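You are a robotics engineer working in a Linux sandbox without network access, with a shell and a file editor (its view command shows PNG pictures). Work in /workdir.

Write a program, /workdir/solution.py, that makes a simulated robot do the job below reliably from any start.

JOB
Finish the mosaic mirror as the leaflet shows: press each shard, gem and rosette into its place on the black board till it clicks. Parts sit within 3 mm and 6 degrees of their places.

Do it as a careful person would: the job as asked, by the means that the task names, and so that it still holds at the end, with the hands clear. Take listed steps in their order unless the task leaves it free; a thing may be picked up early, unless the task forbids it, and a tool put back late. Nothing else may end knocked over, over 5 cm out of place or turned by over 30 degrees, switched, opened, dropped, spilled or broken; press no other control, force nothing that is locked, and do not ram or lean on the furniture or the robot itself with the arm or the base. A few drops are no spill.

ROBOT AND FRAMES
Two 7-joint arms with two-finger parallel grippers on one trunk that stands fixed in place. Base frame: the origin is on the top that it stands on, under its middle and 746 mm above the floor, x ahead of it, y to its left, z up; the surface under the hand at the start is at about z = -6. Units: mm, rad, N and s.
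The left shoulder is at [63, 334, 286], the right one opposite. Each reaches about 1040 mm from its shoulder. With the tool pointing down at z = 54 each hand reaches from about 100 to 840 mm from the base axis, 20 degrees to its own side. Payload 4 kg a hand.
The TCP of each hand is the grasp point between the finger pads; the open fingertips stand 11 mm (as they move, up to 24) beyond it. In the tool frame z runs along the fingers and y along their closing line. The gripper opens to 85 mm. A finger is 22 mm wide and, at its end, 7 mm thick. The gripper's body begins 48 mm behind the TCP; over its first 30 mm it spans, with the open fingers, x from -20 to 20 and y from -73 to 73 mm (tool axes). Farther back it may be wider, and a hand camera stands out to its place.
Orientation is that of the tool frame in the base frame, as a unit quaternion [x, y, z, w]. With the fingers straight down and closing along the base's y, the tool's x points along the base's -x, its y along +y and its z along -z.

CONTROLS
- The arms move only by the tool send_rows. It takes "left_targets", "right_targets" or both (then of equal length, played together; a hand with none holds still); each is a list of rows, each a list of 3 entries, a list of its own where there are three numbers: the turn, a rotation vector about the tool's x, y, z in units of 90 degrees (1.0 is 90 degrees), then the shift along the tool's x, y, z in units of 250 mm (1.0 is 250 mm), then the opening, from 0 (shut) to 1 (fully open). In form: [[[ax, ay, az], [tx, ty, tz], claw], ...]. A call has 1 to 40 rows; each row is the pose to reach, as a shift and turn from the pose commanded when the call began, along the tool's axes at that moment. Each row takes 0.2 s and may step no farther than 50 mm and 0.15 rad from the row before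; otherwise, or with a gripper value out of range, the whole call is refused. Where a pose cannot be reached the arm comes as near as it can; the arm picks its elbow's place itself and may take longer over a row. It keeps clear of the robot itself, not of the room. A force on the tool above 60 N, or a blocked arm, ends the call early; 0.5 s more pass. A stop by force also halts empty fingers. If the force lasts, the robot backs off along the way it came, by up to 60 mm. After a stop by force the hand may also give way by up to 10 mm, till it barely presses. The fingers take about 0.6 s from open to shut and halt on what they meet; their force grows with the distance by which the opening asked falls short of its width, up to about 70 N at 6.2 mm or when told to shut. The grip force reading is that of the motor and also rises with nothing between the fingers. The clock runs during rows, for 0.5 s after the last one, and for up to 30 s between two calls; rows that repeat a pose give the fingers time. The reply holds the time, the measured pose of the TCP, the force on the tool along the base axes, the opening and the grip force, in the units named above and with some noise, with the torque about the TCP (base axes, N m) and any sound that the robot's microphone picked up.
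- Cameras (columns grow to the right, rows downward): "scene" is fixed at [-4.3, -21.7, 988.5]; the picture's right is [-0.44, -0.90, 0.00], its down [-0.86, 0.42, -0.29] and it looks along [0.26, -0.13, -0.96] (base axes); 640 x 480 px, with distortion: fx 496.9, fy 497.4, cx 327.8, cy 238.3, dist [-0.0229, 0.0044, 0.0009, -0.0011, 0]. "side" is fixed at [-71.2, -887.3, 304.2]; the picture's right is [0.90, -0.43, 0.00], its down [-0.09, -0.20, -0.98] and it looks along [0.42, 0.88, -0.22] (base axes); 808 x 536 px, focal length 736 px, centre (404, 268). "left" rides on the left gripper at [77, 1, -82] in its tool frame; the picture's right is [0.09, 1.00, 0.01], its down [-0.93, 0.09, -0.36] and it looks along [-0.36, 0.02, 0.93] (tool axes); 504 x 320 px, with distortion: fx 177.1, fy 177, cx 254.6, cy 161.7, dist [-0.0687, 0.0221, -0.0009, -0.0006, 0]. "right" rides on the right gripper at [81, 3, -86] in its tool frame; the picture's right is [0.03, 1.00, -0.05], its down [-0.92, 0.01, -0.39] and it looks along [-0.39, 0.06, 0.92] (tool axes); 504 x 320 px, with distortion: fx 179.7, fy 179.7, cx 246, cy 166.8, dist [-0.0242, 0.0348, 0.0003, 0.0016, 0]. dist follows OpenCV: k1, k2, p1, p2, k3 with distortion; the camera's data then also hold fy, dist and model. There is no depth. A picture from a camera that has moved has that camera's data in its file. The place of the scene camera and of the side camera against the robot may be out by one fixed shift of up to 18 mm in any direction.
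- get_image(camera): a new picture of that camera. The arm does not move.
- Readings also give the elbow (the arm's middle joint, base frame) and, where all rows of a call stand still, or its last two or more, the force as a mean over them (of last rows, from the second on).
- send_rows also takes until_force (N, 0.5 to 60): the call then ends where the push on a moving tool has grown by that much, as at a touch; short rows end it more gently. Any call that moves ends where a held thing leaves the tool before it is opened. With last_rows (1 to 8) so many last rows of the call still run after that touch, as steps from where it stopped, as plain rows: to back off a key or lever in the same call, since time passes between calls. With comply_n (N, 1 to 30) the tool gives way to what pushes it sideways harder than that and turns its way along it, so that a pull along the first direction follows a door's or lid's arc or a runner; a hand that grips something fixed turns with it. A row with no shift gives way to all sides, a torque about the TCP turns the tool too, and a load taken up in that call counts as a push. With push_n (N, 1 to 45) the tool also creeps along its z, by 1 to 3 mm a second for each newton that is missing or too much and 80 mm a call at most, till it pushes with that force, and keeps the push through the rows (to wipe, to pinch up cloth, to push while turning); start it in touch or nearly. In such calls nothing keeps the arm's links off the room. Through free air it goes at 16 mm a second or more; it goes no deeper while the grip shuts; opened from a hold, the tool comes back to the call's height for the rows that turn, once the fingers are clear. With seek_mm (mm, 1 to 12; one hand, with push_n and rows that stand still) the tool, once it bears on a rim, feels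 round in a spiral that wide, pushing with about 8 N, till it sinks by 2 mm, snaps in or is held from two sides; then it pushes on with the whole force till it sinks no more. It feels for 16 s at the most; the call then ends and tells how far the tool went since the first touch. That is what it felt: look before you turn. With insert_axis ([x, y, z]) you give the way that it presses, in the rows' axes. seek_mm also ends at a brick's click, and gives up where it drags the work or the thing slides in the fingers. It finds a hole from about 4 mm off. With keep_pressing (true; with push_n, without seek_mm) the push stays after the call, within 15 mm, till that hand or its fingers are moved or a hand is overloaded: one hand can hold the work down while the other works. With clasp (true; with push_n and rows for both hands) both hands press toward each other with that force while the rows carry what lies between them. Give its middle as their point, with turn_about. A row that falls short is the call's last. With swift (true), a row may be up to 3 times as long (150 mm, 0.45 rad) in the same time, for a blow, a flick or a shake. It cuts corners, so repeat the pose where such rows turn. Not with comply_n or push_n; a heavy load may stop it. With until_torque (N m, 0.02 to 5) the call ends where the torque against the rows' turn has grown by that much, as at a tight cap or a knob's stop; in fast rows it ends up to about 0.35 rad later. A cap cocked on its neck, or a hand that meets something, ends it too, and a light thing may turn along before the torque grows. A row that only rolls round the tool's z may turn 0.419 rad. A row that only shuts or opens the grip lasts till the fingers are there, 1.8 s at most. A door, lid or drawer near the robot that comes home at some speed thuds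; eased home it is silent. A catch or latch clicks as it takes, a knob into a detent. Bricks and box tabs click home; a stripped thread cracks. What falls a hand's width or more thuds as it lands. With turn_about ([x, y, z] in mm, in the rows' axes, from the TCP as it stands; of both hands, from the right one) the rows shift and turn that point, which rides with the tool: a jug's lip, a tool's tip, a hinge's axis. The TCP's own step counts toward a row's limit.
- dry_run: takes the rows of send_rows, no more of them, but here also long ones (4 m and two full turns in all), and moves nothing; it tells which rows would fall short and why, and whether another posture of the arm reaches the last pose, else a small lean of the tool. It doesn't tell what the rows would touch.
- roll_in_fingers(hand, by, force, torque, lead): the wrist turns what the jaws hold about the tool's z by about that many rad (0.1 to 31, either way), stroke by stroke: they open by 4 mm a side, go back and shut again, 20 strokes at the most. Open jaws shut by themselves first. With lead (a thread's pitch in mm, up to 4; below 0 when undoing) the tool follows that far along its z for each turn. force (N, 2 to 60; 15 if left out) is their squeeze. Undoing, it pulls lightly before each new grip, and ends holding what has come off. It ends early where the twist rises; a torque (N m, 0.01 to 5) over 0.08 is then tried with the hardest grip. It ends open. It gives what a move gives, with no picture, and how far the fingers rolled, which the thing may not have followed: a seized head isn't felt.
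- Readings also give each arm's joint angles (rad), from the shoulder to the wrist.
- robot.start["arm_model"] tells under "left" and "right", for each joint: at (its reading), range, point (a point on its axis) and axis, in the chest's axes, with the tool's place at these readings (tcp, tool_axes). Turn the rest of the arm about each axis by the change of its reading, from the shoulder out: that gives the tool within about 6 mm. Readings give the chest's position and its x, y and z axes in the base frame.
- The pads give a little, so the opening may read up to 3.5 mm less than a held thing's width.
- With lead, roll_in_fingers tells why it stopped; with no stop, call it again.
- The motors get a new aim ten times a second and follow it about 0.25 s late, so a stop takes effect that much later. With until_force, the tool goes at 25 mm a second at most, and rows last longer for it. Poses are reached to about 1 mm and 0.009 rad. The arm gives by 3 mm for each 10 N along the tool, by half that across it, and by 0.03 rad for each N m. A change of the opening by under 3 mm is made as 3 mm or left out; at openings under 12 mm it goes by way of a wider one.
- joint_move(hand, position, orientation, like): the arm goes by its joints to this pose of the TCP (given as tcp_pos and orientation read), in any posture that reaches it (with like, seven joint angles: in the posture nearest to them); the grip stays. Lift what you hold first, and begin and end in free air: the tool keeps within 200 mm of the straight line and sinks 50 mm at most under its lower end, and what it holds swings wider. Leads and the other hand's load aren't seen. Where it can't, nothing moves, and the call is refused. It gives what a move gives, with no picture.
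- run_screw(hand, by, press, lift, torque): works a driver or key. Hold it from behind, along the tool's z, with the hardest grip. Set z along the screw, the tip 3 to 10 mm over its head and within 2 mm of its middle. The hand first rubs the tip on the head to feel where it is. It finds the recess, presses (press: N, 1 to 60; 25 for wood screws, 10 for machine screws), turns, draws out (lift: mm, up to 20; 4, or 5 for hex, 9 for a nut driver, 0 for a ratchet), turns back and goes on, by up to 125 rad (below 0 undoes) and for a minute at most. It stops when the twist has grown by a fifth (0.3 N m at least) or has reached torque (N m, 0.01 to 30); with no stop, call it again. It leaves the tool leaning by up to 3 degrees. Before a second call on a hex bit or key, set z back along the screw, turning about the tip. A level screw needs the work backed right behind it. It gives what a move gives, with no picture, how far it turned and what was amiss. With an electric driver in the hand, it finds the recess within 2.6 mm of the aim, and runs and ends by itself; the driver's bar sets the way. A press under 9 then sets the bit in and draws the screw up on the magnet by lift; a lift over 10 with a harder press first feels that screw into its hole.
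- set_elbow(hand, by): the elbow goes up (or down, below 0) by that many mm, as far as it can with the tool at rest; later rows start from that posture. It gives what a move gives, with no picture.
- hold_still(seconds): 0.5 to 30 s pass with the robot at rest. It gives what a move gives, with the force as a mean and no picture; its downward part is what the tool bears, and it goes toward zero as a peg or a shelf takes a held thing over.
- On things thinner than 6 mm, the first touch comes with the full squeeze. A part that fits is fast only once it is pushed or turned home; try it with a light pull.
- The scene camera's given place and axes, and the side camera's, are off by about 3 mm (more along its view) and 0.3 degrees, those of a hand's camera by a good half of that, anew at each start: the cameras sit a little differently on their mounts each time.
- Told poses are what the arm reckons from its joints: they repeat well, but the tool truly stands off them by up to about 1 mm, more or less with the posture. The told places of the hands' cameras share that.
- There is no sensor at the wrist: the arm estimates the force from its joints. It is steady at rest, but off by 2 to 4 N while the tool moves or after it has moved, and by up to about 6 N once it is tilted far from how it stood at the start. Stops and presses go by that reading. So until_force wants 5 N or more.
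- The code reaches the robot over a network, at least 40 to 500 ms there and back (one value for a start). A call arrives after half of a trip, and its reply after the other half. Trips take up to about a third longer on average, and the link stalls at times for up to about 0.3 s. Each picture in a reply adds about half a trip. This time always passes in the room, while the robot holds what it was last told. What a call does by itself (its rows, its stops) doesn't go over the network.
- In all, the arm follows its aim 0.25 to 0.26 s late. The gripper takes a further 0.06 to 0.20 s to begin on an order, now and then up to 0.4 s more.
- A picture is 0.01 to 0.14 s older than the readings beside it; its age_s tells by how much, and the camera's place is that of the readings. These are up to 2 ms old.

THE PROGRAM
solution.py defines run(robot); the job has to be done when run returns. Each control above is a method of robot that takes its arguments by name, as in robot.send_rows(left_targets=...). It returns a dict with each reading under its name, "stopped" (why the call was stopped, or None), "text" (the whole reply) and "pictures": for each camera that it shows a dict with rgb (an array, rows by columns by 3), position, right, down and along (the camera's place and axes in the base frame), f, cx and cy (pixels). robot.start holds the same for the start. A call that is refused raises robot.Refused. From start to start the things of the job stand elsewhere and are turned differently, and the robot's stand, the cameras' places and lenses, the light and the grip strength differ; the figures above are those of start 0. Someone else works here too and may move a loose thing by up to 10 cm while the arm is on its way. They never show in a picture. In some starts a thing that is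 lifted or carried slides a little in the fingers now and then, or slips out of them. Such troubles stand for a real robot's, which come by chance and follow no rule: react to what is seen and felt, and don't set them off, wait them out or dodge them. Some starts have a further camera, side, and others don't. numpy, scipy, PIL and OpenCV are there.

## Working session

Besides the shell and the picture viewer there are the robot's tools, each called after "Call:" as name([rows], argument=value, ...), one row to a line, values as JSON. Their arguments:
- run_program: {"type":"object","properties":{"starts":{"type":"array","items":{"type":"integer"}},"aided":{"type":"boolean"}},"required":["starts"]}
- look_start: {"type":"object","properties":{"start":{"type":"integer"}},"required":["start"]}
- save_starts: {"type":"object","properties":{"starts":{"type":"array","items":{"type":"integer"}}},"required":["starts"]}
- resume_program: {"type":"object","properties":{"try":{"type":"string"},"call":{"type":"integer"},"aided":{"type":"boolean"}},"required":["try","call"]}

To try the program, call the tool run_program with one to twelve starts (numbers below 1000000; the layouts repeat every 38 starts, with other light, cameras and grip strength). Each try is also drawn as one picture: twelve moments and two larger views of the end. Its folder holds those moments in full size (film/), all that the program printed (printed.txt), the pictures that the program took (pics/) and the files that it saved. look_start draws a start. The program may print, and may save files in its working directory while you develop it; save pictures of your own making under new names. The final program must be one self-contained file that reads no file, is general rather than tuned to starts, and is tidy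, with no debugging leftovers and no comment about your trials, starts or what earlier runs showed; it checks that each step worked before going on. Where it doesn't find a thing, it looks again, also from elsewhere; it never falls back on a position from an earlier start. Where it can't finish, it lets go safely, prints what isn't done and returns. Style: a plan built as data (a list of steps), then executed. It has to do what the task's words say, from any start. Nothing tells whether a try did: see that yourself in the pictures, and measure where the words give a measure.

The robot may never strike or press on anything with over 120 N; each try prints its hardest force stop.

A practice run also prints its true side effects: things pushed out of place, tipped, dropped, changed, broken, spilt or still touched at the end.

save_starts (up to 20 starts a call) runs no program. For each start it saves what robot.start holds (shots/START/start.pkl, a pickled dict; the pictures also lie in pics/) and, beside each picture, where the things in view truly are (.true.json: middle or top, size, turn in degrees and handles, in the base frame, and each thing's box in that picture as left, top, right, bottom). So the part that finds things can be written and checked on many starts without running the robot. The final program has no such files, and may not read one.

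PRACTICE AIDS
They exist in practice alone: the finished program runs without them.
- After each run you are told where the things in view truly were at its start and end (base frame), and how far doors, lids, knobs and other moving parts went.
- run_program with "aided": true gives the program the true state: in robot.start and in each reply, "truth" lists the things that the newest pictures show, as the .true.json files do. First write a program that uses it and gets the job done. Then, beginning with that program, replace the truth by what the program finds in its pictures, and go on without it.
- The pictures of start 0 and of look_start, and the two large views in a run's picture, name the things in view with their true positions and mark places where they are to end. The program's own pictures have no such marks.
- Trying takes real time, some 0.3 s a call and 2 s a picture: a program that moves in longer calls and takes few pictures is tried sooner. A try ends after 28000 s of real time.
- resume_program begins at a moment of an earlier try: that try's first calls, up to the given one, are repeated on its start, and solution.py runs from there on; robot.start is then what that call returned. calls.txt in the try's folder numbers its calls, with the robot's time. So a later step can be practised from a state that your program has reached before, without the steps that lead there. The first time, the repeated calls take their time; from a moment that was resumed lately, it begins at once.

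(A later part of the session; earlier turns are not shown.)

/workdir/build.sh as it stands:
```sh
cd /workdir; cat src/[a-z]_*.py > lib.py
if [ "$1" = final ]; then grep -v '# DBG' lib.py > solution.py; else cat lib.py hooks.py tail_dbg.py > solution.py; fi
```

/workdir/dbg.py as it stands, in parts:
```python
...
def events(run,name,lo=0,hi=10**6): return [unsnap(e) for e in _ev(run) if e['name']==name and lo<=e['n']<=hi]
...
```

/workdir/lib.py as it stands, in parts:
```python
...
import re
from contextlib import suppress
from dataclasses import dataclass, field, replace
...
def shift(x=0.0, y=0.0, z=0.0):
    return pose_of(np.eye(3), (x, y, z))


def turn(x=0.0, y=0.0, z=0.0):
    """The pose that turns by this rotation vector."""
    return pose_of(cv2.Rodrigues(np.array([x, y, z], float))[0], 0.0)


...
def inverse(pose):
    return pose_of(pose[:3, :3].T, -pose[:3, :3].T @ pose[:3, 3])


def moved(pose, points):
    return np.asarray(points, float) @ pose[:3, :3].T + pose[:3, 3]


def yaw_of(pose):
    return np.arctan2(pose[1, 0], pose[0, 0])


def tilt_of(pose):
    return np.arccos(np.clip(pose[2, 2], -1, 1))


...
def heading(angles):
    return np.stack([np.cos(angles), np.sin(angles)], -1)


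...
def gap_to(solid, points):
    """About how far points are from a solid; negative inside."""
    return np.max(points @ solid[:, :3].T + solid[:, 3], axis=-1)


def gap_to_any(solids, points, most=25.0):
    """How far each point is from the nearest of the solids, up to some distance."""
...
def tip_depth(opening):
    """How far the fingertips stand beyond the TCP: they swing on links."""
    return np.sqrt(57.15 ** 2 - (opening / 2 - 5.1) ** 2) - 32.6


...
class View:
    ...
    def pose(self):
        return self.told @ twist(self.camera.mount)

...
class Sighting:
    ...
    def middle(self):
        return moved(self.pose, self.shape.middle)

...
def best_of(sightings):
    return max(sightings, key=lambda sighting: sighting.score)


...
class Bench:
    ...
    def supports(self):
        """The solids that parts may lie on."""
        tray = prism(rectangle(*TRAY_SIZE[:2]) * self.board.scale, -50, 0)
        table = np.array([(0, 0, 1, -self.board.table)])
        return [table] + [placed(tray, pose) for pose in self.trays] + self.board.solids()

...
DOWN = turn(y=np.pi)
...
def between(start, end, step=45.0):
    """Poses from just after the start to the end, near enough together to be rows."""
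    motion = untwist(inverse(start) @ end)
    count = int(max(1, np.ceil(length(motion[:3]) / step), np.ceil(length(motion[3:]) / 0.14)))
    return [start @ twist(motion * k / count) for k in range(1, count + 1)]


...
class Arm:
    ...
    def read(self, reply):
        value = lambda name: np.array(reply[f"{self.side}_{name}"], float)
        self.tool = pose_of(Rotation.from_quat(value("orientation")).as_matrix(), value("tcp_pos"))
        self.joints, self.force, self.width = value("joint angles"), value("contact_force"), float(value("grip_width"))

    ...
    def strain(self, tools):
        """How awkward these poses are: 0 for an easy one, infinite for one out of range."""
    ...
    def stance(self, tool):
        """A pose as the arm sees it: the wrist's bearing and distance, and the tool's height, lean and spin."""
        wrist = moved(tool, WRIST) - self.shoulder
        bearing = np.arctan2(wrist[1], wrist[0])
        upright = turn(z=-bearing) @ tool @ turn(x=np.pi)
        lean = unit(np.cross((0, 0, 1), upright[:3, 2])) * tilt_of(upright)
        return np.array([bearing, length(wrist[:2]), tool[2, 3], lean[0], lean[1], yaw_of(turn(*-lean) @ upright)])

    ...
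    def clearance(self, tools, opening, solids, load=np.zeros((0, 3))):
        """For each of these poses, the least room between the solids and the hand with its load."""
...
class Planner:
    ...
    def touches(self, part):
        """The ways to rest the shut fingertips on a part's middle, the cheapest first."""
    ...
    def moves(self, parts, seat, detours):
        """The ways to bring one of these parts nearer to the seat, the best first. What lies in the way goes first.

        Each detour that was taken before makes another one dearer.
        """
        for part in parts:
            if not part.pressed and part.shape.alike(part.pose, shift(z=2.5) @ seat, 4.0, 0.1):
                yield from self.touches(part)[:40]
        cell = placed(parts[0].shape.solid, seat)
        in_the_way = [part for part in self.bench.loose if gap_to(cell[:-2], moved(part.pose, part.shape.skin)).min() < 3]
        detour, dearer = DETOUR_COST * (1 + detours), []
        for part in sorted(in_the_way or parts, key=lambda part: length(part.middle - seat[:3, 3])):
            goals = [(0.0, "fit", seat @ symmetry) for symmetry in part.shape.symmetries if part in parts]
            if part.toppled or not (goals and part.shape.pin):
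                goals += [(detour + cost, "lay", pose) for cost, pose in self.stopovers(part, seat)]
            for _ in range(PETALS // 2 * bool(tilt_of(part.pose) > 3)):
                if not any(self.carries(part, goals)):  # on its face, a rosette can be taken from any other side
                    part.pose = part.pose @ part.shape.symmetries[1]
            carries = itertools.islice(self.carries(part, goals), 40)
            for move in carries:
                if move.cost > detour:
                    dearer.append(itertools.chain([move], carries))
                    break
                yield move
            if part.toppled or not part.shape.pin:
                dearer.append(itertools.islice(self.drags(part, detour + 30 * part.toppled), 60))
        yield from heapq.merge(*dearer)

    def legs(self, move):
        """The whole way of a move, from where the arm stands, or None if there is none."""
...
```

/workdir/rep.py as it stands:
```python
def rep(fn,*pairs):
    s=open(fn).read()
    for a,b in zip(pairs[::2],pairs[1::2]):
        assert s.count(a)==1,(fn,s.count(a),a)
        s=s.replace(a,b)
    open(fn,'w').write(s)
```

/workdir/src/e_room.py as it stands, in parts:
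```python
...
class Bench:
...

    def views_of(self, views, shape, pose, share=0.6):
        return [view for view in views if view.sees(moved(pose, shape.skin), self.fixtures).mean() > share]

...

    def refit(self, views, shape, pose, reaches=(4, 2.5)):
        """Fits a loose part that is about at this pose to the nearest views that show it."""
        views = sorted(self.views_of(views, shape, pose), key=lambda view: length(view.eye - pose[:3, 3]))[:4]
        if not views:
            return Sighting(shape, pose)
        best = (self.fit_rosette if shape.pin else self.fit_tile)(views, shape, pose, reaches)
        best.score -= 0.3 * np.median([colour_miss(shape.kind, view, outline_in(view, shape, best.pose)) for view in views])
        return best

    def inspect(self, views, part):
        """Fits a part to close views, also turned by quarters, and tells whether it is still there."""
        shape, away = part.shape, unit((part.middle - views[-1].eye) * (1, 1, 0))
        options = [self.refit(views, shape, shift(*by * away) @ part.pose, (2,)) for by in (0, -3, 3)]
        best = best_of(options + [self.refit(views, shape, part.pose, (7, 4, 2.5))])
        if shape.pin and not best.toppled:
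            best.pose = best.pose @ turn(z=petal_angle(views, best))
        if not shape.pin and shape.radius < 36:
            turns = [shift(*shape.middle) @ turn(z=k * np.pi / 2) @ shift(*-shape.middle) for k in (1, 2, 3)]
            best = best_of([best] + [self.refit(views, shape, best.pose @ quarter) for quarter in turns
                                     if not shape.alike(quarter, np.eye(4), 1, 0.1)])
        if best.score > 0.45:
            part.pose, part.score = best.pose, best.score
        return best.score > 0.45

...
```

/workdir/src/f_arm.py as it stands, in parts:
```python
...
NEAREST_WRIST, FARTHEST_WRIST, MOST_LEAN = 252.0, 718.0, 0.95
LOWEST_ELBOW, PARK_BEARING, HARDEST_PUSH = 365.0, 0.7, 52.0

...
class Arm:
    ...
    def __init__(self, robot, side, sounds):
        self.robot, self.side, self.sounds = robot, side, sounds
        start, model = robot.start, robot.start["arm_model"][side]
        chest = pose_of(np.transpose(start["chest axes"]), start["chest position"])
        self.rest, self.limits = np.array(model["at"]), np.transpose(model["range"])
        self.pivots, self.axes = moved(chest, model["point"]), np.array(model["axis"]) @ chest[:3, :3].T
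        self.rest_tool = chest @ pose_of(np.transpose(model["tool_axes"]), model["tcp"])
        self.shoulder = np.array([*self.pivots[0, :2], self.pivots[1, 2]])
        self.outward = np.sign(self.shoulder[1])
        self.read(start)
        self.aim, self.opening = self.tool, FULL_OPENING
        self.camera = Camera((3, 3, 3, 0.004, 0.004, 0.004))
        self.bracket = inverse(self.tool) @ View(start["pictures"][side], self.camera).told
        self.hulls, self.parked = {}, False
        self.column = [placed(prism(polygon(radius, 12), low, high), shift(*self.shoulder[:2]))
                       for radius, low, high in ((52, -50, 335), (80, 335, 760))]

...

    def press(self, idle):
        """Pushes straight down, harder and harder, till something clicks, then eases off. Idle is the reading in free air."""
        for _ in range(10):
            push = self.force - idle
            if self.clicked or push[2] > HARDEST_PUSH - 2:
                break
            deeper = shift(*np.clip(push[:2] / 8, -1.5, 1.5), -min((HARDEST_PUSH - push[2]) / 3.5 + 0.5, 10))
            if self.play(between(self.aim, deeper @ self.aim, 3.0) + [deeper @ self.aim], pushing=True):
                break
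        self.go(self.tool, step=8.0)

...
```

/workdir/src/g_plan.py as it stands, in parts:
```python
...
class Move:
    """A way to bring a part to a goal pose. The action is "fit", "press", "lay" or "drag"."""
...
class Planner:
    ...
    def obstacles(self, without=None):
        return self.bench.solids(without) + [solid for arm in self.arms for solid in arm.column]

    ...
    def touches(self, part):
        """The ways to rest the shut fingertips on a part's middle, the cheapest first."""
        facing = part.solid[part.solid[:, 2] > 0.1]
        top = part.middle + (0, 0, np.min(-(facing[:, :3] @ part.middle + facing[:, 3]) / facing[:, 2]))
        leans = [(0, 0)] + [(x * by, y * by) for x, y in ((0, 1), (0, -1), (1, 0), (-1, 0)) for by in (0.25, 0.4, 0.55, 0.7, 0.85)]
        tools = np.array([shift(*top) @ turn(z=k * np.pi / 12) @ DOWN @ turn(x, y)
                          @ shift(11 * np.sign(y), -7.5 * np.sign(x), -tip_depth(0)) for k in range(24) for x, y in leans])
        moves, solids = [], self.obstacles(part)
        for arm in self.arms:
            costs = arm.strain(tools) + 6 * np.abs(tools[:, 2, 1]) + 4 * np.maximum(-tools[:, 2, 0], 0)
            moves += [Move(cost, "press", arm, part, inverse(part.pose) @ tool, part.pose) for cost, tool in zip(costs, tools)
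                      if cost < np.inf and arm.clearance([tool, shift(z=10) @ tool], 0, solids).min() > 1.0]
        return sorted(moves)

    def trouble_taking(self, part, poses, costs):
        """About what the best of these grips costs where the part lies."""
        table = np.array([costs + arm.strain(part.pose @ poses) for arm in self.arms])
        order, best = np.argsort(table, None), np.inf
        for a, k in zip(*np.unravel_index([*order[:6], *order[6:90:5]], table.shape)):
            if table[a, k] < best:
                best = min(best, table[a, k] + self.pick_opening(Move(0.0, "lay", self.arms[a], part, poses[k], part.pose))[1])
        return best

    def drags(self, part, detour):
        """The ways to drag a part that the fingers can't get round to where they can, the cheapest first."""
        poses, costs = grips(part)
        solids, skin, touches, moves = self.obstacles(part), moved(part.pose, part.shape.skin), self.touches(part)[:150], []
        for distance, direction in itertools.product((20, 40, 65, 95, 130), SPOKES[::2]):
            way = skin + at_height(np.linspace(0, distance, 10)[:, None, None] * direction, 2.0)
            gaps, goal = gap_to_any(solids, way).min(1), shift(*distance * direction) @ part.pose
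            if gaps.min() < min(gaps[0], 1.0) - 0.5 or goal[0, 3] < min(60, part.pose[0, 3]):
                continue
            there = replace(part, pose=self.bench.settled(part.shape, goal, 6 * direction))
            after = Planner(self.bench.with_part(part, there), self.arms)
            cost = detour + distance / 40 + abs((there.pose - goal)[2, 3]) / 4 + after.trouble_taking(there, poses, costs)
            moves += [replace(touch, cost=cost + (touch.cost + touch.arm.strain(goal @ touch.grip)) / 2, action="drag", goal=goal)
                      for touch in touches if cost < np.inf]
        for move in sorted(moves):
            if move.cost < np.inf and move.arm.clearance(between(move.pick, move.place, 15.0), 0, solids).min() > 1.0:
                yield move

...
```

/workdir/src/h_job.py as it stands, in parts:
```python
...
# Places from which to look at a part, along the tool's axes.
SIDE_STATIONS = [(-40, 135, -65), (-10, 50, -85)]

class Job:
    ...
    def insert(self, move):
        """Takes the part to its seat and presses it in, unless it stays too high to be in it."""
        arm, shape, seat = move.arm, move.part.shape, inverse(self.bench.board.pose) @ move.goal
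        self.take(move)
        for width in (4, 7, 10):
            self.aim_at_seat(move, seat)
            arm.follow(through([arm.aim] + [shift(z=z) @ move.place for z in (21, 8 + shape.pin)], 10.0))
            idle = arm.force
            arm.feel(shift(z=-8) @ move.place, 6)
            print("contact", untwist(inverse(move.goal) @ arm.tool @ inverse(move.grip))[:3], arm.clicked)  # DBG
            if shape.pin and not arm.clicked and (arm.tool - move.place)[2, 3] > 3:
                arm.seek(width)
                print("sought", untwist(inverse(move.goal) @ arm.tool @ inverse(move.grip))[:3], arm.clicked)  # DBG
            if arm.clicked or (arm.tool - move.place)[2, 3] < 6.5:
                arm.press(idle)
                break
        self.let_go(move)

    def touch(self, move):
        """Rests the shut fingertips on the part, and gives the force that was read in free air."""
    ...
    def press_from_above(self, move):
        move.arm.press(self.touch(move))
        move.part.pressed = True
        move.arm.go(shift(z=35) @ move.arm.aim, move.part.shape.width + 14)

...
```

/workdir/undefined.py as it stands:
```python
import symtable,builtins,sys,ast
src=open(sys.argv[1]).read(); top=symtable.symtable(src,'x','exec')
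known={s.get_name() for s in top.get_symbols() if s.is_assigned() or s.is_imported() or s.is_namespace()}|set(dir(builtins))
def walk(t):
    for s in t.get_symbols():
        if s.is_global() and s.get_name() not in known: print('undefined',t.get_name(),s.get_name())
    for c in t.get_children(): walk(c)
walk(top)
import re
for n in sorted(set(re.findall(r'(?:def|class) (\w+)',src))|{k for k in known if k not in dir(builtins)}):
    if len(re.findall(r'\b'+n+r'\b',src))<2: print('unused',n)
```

View /workdir/v/o.png

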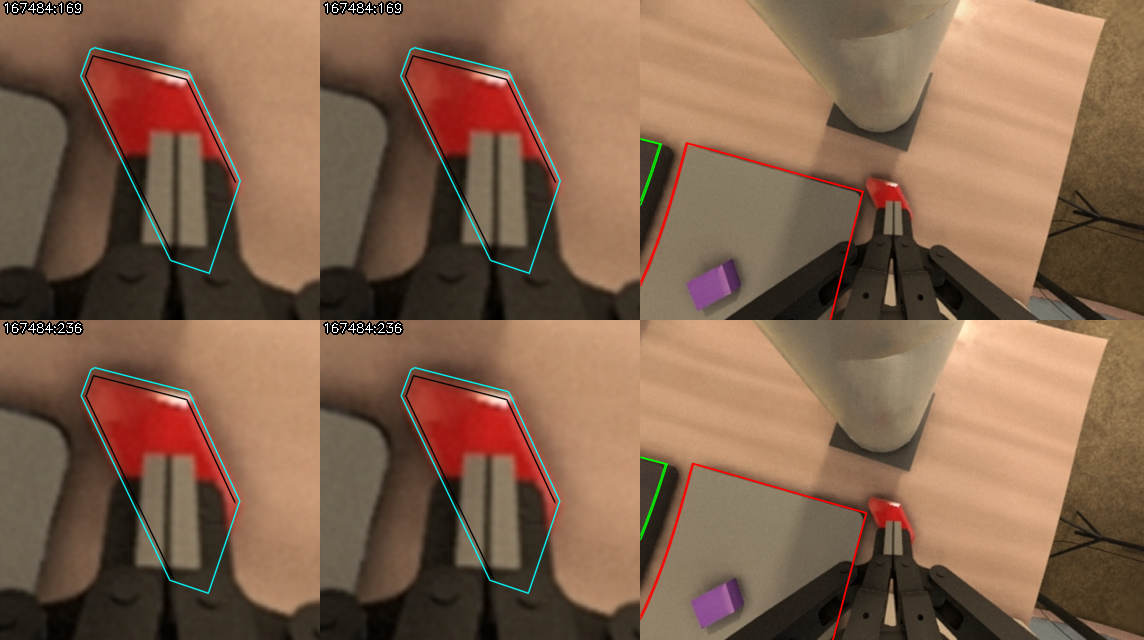

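```bash
cd /workdir && grep "dry" runs/019_start167484/log.txt | cut -c1-220 | head -8; cat > t37.py <<'EOF'
from dbg import *
import sys,time
for n in map(int,sys.argv[2:]):
    e=events(sys.argv[1],'moves',0,n)[-1]
    B=e['args'][0]['bench']; arms=e['args'][0]['arms']; kind=e['args'][1][0].shape.kind
    p=[q for q in B.loose if q.shape.kind==kind][0]
    pl=Planner(B,arms); seat=B.board.pose@p.shape.seats[0]
    print(e['n'],p.middle,np.degrees(yaw_of(p.pose)),tilt_of(p.pose),[a.parked for a in arms],len(pl.touches(p)),[round(gap_to(f,moved(p.pose,p.shape.skin)).min(),1) for f in B.fixtures[:2]+B.supports()[1:2]])
    for m in itertools.islice(pl.moves([p],seat,0),6):
        print(' ',m.action,m.arm.side,round(m.cost,1),m.arm.stance(m.pick),m.goal[:2,3],bool(pl.legs(m)))
EOF
python t37.py 019_start167484 168 201 278 | sed 's/np.float64//g'; cat show.py; python show.py 019_start947735 258 268
```

```text
[165] dry - right hand would fall short: row 23 (row 23: the arm would meet the robot's body; short by 16.0 mm and 0.0 rad; no clear posture reaches the last pose from here; it does 
[201] dry - right hand would fall short: row 23 (row 23: the arm would meet the robot's body; short by 11.0 mm and 0.0 rad; no clear posture reaches the last pose from here; it does 
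[232] dry - right hand would fall short: row 23 (row 23: the arm would meet the robot's body; short by 15.0 mm and 0.0 rad; no clear posture reaches the last pose from here; it does 
[269] dry - right hand would fall short: row 23 (row 23: the arm would meet the robot's body; short by 15.0 mm and 0.0 rad; no clear posture reaches the last pose from here; it does 
[277] dry - right hand would fall short: row 23 (row 23: the arm would meet the robot's body; short by 18.0 mm and 0.0 rad; no clear posture reaches the last pose from here; it does 
[278] dry - right hand would fall short: row 24 (row 24: the arm would meet the robot's body; short by 26.0 mm and 0.0 rad; no clear posture reaches the last pose from here; it does 
[310] dry - right hand would fall short: row 23 (row 23: the arm would meet the robot's body; short by 24.0 mm and 0.0 rad; no clear posture reaches the last pose from here; it does 
[346] dry - right hand would fall short: row 23 (row 23: the arm would meet the robot's body; short by 19.0 mm and 0.0 rad; no clear posture reaches the last pose from here; it does 
161 [180.93 384.96   6.19] -136.39097634115433 2.931403454081129e-07 [False, True] 54 [(39.2), (76.2), (6.0)]
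  drag right 13.5 [  1.3  702.43  38.93   0.24  -0.06  -0.26] [118.84 410.24] True
  drag left 14.2 [  0.35 251.96  40.19   0.03   0.4    3.06] [129.15 505.47] True
  drag left 14.5 [  0.47 252.52  40.19  -0.02   0.4   -3.09] [129.15 505.47] True
  drag left 15.8 [  0.35 251.96  40.19   0.03   0.4    3.06] [154.02 445.42] True
  drag left 16.0 [  0.47 252.52  40.19  -0.02   0.4   -3.09] [154.02 445.42] True
  drag right 16.5 [  1.19 642.54  38.16   0.51  -0.22   2.74] [154.02 445.42] True
200 [180.73 385.12   6.19] -136.43994043097413 2.6572576910446673e-07 [True, True] 47 [(37.4), (74.4), (5.8)]
  drag right 13.6 [  1.3  702.53  38.93   0.24  -0.06  -0.26] [118.64 410.4 ] True
  drag left 14.2 [  0.35 251.83  40.19   0.03   0.4    3.05] [128.95 505.63] False
  drag left 14.5 [  0.47 252.41  40.19  -0.02   0.4   -3.09] [128.95 505.63] False
276 [180.62 386.39   6.19] -136.23859138693723 4.721575831697883e-07 [True, False] 44 [(37.5), (74.5), (6.4)]
  drag right 12.3 [  1.3  703.72  38.93   0.24  -0.06  -0.26] [118.53 411.66] True
  drag left 14.0 [  0.35 252.16  40.19   0.04   0.4    3.05] [128.83 506.89] False
  drag left 14.2 [  0.48 252.89  40.19  -0.02   0.4   -3.1 ] [128.83 506.89] False
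  drag left 14.8 [  0.6  249.31  40.19  -0.07   0.39  -2.96] [ 86.66 478.71] False
  drag left 15.1 [  0.6  249.31  40.19  -0.07   0.39  -2.96] [111.41 453.96] False
  drag right 15.4 [  1.2  513.16  35.19   0.5   -0.69  -0.94] [132.62 432.75] True
"""show.py run a b : readings of calls a..b"""
from dbg import *
import sys
st,calls=pickle.load(open('runs/'+sys.argv[1]+'/calls.pkl','rb'))
np.set_printoptions(precision=1)
for a,b in zip(sys.argv[2::2],sys.argv[3::2]):
  for n in range(int(a),int(b)+1):
    nm,k,r=calls[n-1]
    if isinstance(r,str): print(n,nm,'REFUSED',r); continue
    if nm=='send_rows':
        h='left' if 'left_targets' in k else 'right'; rows=k[h+'_targets']
        print(n,h[0],len(rows),np.array(rows[-1][1])*250,f"o{rows[-1][2]*85:.0f}",{a:b for a,b in k.items() if 'targets' not in a and a!='insert_axis'} or '','->',r[h+'_tcp_pos'],'F',r[h+'_contact_force'],'w',r[h+'_grip_width'],r[h+'_finger_force'],(r['stopped'] or '')[:70],r.get('heard') or '')
    elif nm!='dry_run': print(n,nm,k.get('camera',''))
258 r 15 [172.4 338.4   0.5] o0  -> [272.4, -122.1, 67.3] F [0.1, -1.7, 0.9] w 36.4 33.8  
259 get_image right
260 r 4 [ 1.7 -0.6 19.3] o0  -> [275.5, -123.3, 47.5] F [-1.0, -2.7, 1.7] w 36.4 33.7  
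261 r 4 [-1.5  0.2 15.5] o0 {'until_force': 6} -> [274.4, -122.7, 41.4] F [-0.4, -1.3, 3.6] w 36.4 33.6 stopped in row 4 (right hand): the force on the tool changed by as muc 
262 r 5 [-0.  -0.1 10. ] o0  -> [274.8, -122.6, 41.0] F [-2.7, -3.1, 29.6] w 36.4 33.6  
263 r 4 [-0.2  0.2  7.4] o0  -> [275.1, -122.1, 37.6] F [-2.5, -5.1, 39.4] w 36.4 34.2  
264 r 3 [0.  0.4 4.6] o0  -> [276.2, -121.4, 38.0] F [-0.5, -2.6, 3.9] w 36.4 34.1 stopped in row 3 (right hand): the force on the tool passed its limit  
265 r 2 [0. 0. 0.] o0  -> [276.2, -121.4, 38.0] F [-0.4, -2.8, 2.9] w 36.4 33.9  
266 r 1 [0. 0. 0.] o43  -> [276.2, -121.3, 38.0] F [-0.1, -2.0, 2.1] w 43.2 0.0  
267 r 3 [  0.1  -0.2 -35. ] o43  -> [275.5, -121.5, 73.0] F [0.1, -1.0, 1.1] w 43.2 0.0  
```

```bash
cd /workdir && python show.py 019_start317803 142 152 299 306; python show.py 019_start78740 146 156
```

```text
143 l 6 [1.3 0.5 0.3] o0  -> [382.4, 42.4, 71.9] F [-1.2, 1.6, 0.6] w 0.0 18.2  
144 l 2 [-0.1 -0.3 14.4] o0  -> [383.1, 42.2, 57.5] F [0.6, 1.5, -1.2] w 0.0 17.7  
145 l 5 [-0.7  0.1 20. ] o0 {'until_force': 5} -> [382.2, 43.2, 45.9] F [-1.1, 0.9, 1.2] w 0.0 11.8 stopped in row 5 (left hand): the force on the tool changed by as much 
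146 l 5 [-0.1  0.2 10. ] o0  -> [382.6, 43.0, 45.6] F [-5.1, 5.3, 23.2] w 0.0 12.4  
147 l 4 [-0.8  0.2  8.4] o0  -> [382.3, 43.7, 44.6] F [-6.2, 8.7, 38.9] w 0.0 12.1  snap
148 l 4 [  0.7  -0.8 -17.1] o0  -> [382.3, 43.7, 44.5] F [0.1, 1.2, 1.0] w 0.0 18.1  pop
149 l 3 [  0.   0. -35.] o49  -> [382.8, 43.7, 79.1] F [-0.1, 1.1, -0.8] w 49.6 0.0  snap
150 get_image left
152 l 22 [-408.1 -237.4 -369.8] o85  -> [261.6, 498.2, 450.8] F [-0.8, 2.5, -0.5] w 85.2 0.1  
301 l 6 [ 0.8 -0.1 -0.3] o49  -> [166.4, -211.8, 61.8] F [-0.9, 1.1, 1.9] w 49.6 0.1  
302 l 8 [-0.7  0.6 29.6] o49 {'until_force': 9} -> [164.4, -212.3, 32.4] F [0.1, -0.4, 0.7] w 49.2 0.1  
303 l 1 [0. 0. 0.] o0  -> [165.0, -212.1, 32.8] F [0.1, 0.8, 0.1] w 2.8 17.0  
304 l 1 [0. 0. 0.] o49  -> [164.9, -212.1, 32.7] F [0.3, 0.8, 0.1] w 48.8 0.0  
305 l 5 [ -0.2   0.1 -62.3] o49  -> [164.7, -212.7, 95.4] F [-0.4, 3.1, 0.1] w 48.8 0.2  
147 l 6 [ 1.1 -0.1  1.1] o0  -> [347.1, 32.1, 76.1] F [0.8, 0.4, -1.9] w 0.0 13.7  
148 l 2 [ 0.1  0.1 14.3] o0  -> [347.5, 32.0, 61.5] F [0.6, 1.3, -0.8] w 0.0 13.8  
149 l 5 [-0.1  0.4 19.7] o0 {'until_force': 5} -> [347.4, 31.7, 49.9] F [0.6, 1.5, 0.4] w 0.0 11.4 stopped in row 5 (left hand): the force on the tool changed by as much 
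150 l 5 [ 0.  0. 10.] o0  -> [347.8, 32.1, 48.7] F [-2.7, 6.7, 20.8] w 0.0 11.0  snap
151 l 3 [-0.  -0.6 -8.8] o0  -> [347.8, 32.2, 48.6] F [1.6, 1.7, -0.7] w 0.0 14.3  pop
152 l 3 [ -0.1  -0.1 -35. ] o51  -> [347.7, 32.6, 83.6] F [1.6, 0.2, -0.8] w 50.4 0.0  snap
153 get_image left
155 l 22 [-391.8 -268.7 -365.3] o85  -> [260.0, 498.0, 450.0] F [0.7, 0.2, -1.2] w 85.3 0.1  
```

```bash
cd /workdir && python - <<'EOF'
from rep import rep
rep('src/h_job.py','SIDE_STATIONS = [(-40, 135, -65), (-10, 50, -85)]','SIDE_STATIONS = [(-40, 135, -65), (-10, 50, -85), (-30, 15, -100), (0, 5, -150)]',
'''                arm.press(idle)
''','''                arm.press(idle, GRIPPED_PUSH)
''','move.arm.press(self.touch(move))','move.arm.press(self.touch(move), HARDEST_PUSH)')
rep('src/f_arm.py','LOWEST_ELBOW, PARK_BEARING, HARDEST_PUSH = 365.0, 0.7, 52.0','LOWEST_ELBOW, PARK_BEARING = 365.0, 0.7\nGRIPPED_PUSH, HARDEST_PUSH = 50.0, 56.0',
'def press(self, idle):','def press(self, idle, most):','push[2] > HARDEST_PUSH - 2','push[2] > most - 2','(HARDEST_PUSH - push[2])','(most - push[2])',
'((52, -50, 335), (80, 335, 760))','((52, -50, 130), (63, 130, 335), (80, 335, 760))')
rep('src/e_room.py','''    def refit(self, views, shape, pose, reaches=(4, 2.5)):
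        """Fits a loose part that is about at this pose to the nearest views that show it."""
        views = sorted(self.views_of(views, shape, pose), key''','''    def refit(self, views, shape, pose, reaches=(4, 2.5), share=0.6):
        """Fits a loose part that is about at this pose to the nearest views that show this share of it."""
        views = sorted(self.views_of(views, shape, pose, share), key''',
'def views_of(self, views, shape, pose, share=0.6):','def views_of(self, views, shape, pose, share):',
'''        options = [self.refit(views, shape, shift(*by * away) @ part.pose, (2,)) for by in (0, -3, 3)]
        best = best_of(options + [self.refit(views, shape, part.pose, (7, 4, 2.5))])
''','''        share = 0.6 if self.views_of(views, shape, part.pose, 0.65) else 0.25
        options = [self.refit(views, shape, shift(*by * away) @ part.pose, (2,), share) for by in (0, -3, 3)]
        best = best_of(options + [self.refit(views, shape, part.pose, (7, 4, 2.5), share)])
''')
rep('src/g_plan.py','''        """The ways to drag a part that the fingers can't get round to where they can, the cheapest first."""''',
'''        """The ways to drag a part to where the fingers get round it, or else into the open, the cheapest first."""''',
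'''            cost = detour + distance / 40 + abs((there.pose - goal)[2, 3]) / 4 + after.trouble_taking(there, poses, costs)
''','''            room = gap_to_any(solids, np.array([[*there.middle[:2], 90.0]]), 80.0)[0]
            trouble = min(after.trouble_taking(there, poses, costs), 45 - (distance + room) / 8)
            cost = detour + trouble + distance / 40 + abs((there.pose - goal)[2, 3]) / 4
''','''for touch in touches if cost < np.inf]''','''for touch in touches]''')
EOF
sed -n '/def drags/,/def moves/p' src/g_plan.py
```

```text
    def drags(self, part, detour):
        """The ways to drag a part to where the fingers get round it, or else into the open, the cheapest first."""
        poses, costs = grips(part)
        solids, skin, touches, moves = self.obstacles(part), moved(part.pose, part.shape.skin), self.touches(part)[:150], []
        for distance, direction in itertools.product((20, 40, 65, 95, 130), SPOKES[::2]):
            way = skin + at_height(np.linspace(0, distance, 10)[:, None, None] * direction, 2.0)
            gaps, goal = gap_to_any(solids, way).min(1), shift(*distance * direction) @ part.pose
            if gaps.min() < min(gaps[0], 1.0) - 0.5 or goal[0, 3] < min(60, part.pose[0, 3]):
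                continue
            there = replace(part, pose=self.bench.settled(part.shape, goal, 6 * direction))
            after = Planner(self.bench.with_part(part, there), self.arms)
            room = gap_to_any(solids, np.array([[*there.middle[:2], 90.0]]), 80.0)[0]
            trouble = min(after.trouble_taking(there, poses, costs), 45 - (distance + room) / 8)
            cost = detour + trouble + distance / 40 + abs((there.pose - goal)[2, 3]) / 4
            moves += [replace(touch, cost=cost + (touch.cost + touch.arm.strain(goal @ touch.grip)) / 2, action="drag", goal=goal)
                      for touch in touches]
        for move in sorted(moves):
            if move.cost < np.inf and move.arm.clearance(between(move.pick, move.place, 15.0), 0, solids).min() > 1.0:
                yield move

    def moves(self, parts, seat, detours):
```

```bash
cd /workdir && python - <<'EOF'
from rep import rep
rep('src/g_plan.py','''        for move in sorted(moves):
            if move.cost < np.inf and move.arm.clearance(between(move.pick, move.place, 15.0), 0, solids).min() > 1.0:
                yield move
''','''        offered = Counter()
        for move in sorted(move for move in moves if move.cost < np.inf):
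            traits = [(move.arm, pose.tobytes()) for pose in (move.grip, move.goal)]
            if (max(offered[trait] for trait in traits) < 4
                    and move.arm.clearance(between(move.pick, move.place, 15.0), 0, solids).min() > 1.0):
                offered.update(traits)
                yield move
''','30 * part.toppled), 60))','30 * part.toppled), 150))',
'''"""The ways to drag a part to where the fingers get round it, or else into the open, the cheapest first."""''',
'''"""Varied ways to drag a part to where the fingers get round it, or else into the open, the cheapest first."""''')
rep('src/a_kit.py','from contextlib','from collections import Counter\nfrom contextlib')
EOF
sh build.sh; python undefined.py lib.py; sed -i 's/seat,0),6)/seat,0),14)/; s/    pl=Planner(B,arms);/    for a in arms: a.column=[placed(prism(polygon(r,12),l,h),shift(*a.shoulder[:2])) for r,l,h in ((52,-50,130),(63,130,335),(80,335,760))]\n    pl=Planner(B,arms);/' t37.py; time python t37.py 019_start167484 201 | sed 's/np.float64//g'
```

```text
200 [180.73 385.12   6.19] -136.43994043097413 2.6572576910446673e-07 [True, True] 38 [(37.4), (74.4), (5.8)]
  drag left 14.2 [  0.35 251.83  40.19   0.03   0.4    3.05] [128.95 505.63] False
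  drag left 14.5 [  0.47 252.41  40.19  -0.02   0.4   -3.09] [128.95 505.63] False
  drag left 34.4 [  0.35 251.83  40.19   0.03   0.4    3.05] [142.34 473.29] False
  drag left 34.5 [  0.47 252.41  40.19  -0.02   0.4   -3.09] [142.34 473.29] False
  drag left 37.7 [  0.35 251.83  40.19   0.03   0.4    3.05] [153.82 445.58] False
  drag left 37.8 [  0.47 252.41  40.19  -0.02   0.4   -3.09] [153.82 445.58] False
  drag right 38.7 [  1.33 668.92  38.93   0.17  -0.18  -0.81] [163.39 422.48] True
  drag right 38.9 [  1.36 657.5   38.93   0.11  -0.22  -1.09] [178.69 425.52] True
  drag right 39.0 [  1.13 627.58  36.94   0.66  -0.24   2.8 ] [153.82 445.58] True
  drag right 39.9 [  1.35 560.2   38.16   0.12  -0.54  -1.35] [178.69 425.52] True
  drag right 40.5 [  1.36 657.5   38.93   0.11  -0.22  -1.09] [178.69 405.52] True
  drag right 40.6 [  1.34 520.02  36.94   0.16  -0.68  -1.34] [178.69 425.52] True
  drag left 40.7 [ -0.33 284.47  36.94   0.31   0.63  -2.02] [163.39 422.48] True
  drag right 40.8 [  1.33 668.92  38.93   0.17  -0.18  -0.81] [178.69 405.52] True
real	0m3.793s
user	0m4.395s
sys	0m0.119s
```

```bash
cd /workdir && python - <<'EOF'
s=open('src/g_plan.py').read()
a=s.index('        leans = [(0, 0)]'); b=s.index('    def trouble_taking')
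s=s[:a]+'''        leans = np.vstack([(0, 0)] + [by * heading(np.arange(12) * np.pi / 6).round(6) for by in (0.25, 0.42, 0.6, 0.8)])
        tools = np.array([shift(*top) @ turn(z=k * np.pi / 12) @ DOWN @ turn(x, y)
                          @ shift(11 * np.sign(y), -7.5 * np.sign(x), -tip_depth(0)) for k in range(24) for x, y in leans])
        moves, solids = [], self.obstacles(part)
        for arm in self.arms:
            free = tools[arm.strain(tools) < np.inf]
            for rise in (0, 10):
                free = free[arm.clearance(shift(z=rise) @ free, 0, solids) > 1.0] if len(free) else free
            costs = arm.strain(free) + 8 * np.abs(free[:, 2, 1]) + 4 * np.maximum(-free[:, 2, 0], 0)
            moves += [Move(costs[k], "press", arm, part, inverse(part.pose) @ free[k], part.pose) for k in np.argsort(costs)[:100]]
        return sorted(moves)

'''+s[b:]
open('src/g_plan.py','w').write(s)
EOF
sh build.sh; time python t37.py 019_start167484 201 | sed 's/np.float64//g'
```

```text
200 [180.73 385.12   6.19] -136.43994043097413 2.6572576910446673e-07 [True, True] 99 [(37.4), (74.4), (5.8)]
  drag left 13.6 [  0.34 255.86  41.13   0.03   0.42   2.54] [128.95 505.63] True
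  drag left 13.9 [  0.47 256.59  41.13  -0.02   0.42   2.67] [128.95 505.63] True
  drag left 14.0 [  0.22 253.01  40.2    0.09   0.41   2.92] [128.95 505.63] False
  drag left 14.1 [  0.35 258.02  40.2    0.04   0.42   3.06] [128.95 505.63] False
  drag left 14.2 [  0.62 252.9   40.61  -0.07   0.41   2.26] [ 86.77 477.45] True
  drag left 14.4 [  0.62 252.9   40.61  -0.07   0.41   2.26] [111.52 452.7 ] True
  drag right 14.9 [  1.21 527.33  39.06   0.47  -0.65  -0.42] [128.95 505.63] True
  drag left 14.9 [  0.8  295.49  40.35  -0.14   0.58   2.34] [118.64 410.4 ] True
  drag left 15.1 [  0.6  252.93  41.13  -0.08   0.41   2.81] [111.52 452.7 ] True
  drag left 15.8 [  0.78 296.18  41.08  -0.16   0.58   2.88] [118.64 410.4 ] True
  drag right 33.0 [  1.32 500.28  39.06   0.2   -0.77  -0.79] [178.69 515.52] True
  drag left 33.6 [  0.62 252.9   40.61  -0.07   0.41   2.26] [142.34 473.29] True
  drag right 33.6 [  1.17 639.89  41.08   0.56  -0.23   1.71] [142.34 473.29] True
  drag left 33.6 [  0.34 255.86  41.13   0.03   0.42   2.54] [142.34 473.29] True
real	0m3.832s
user	0m4.635s
sys	0m0.165s
```

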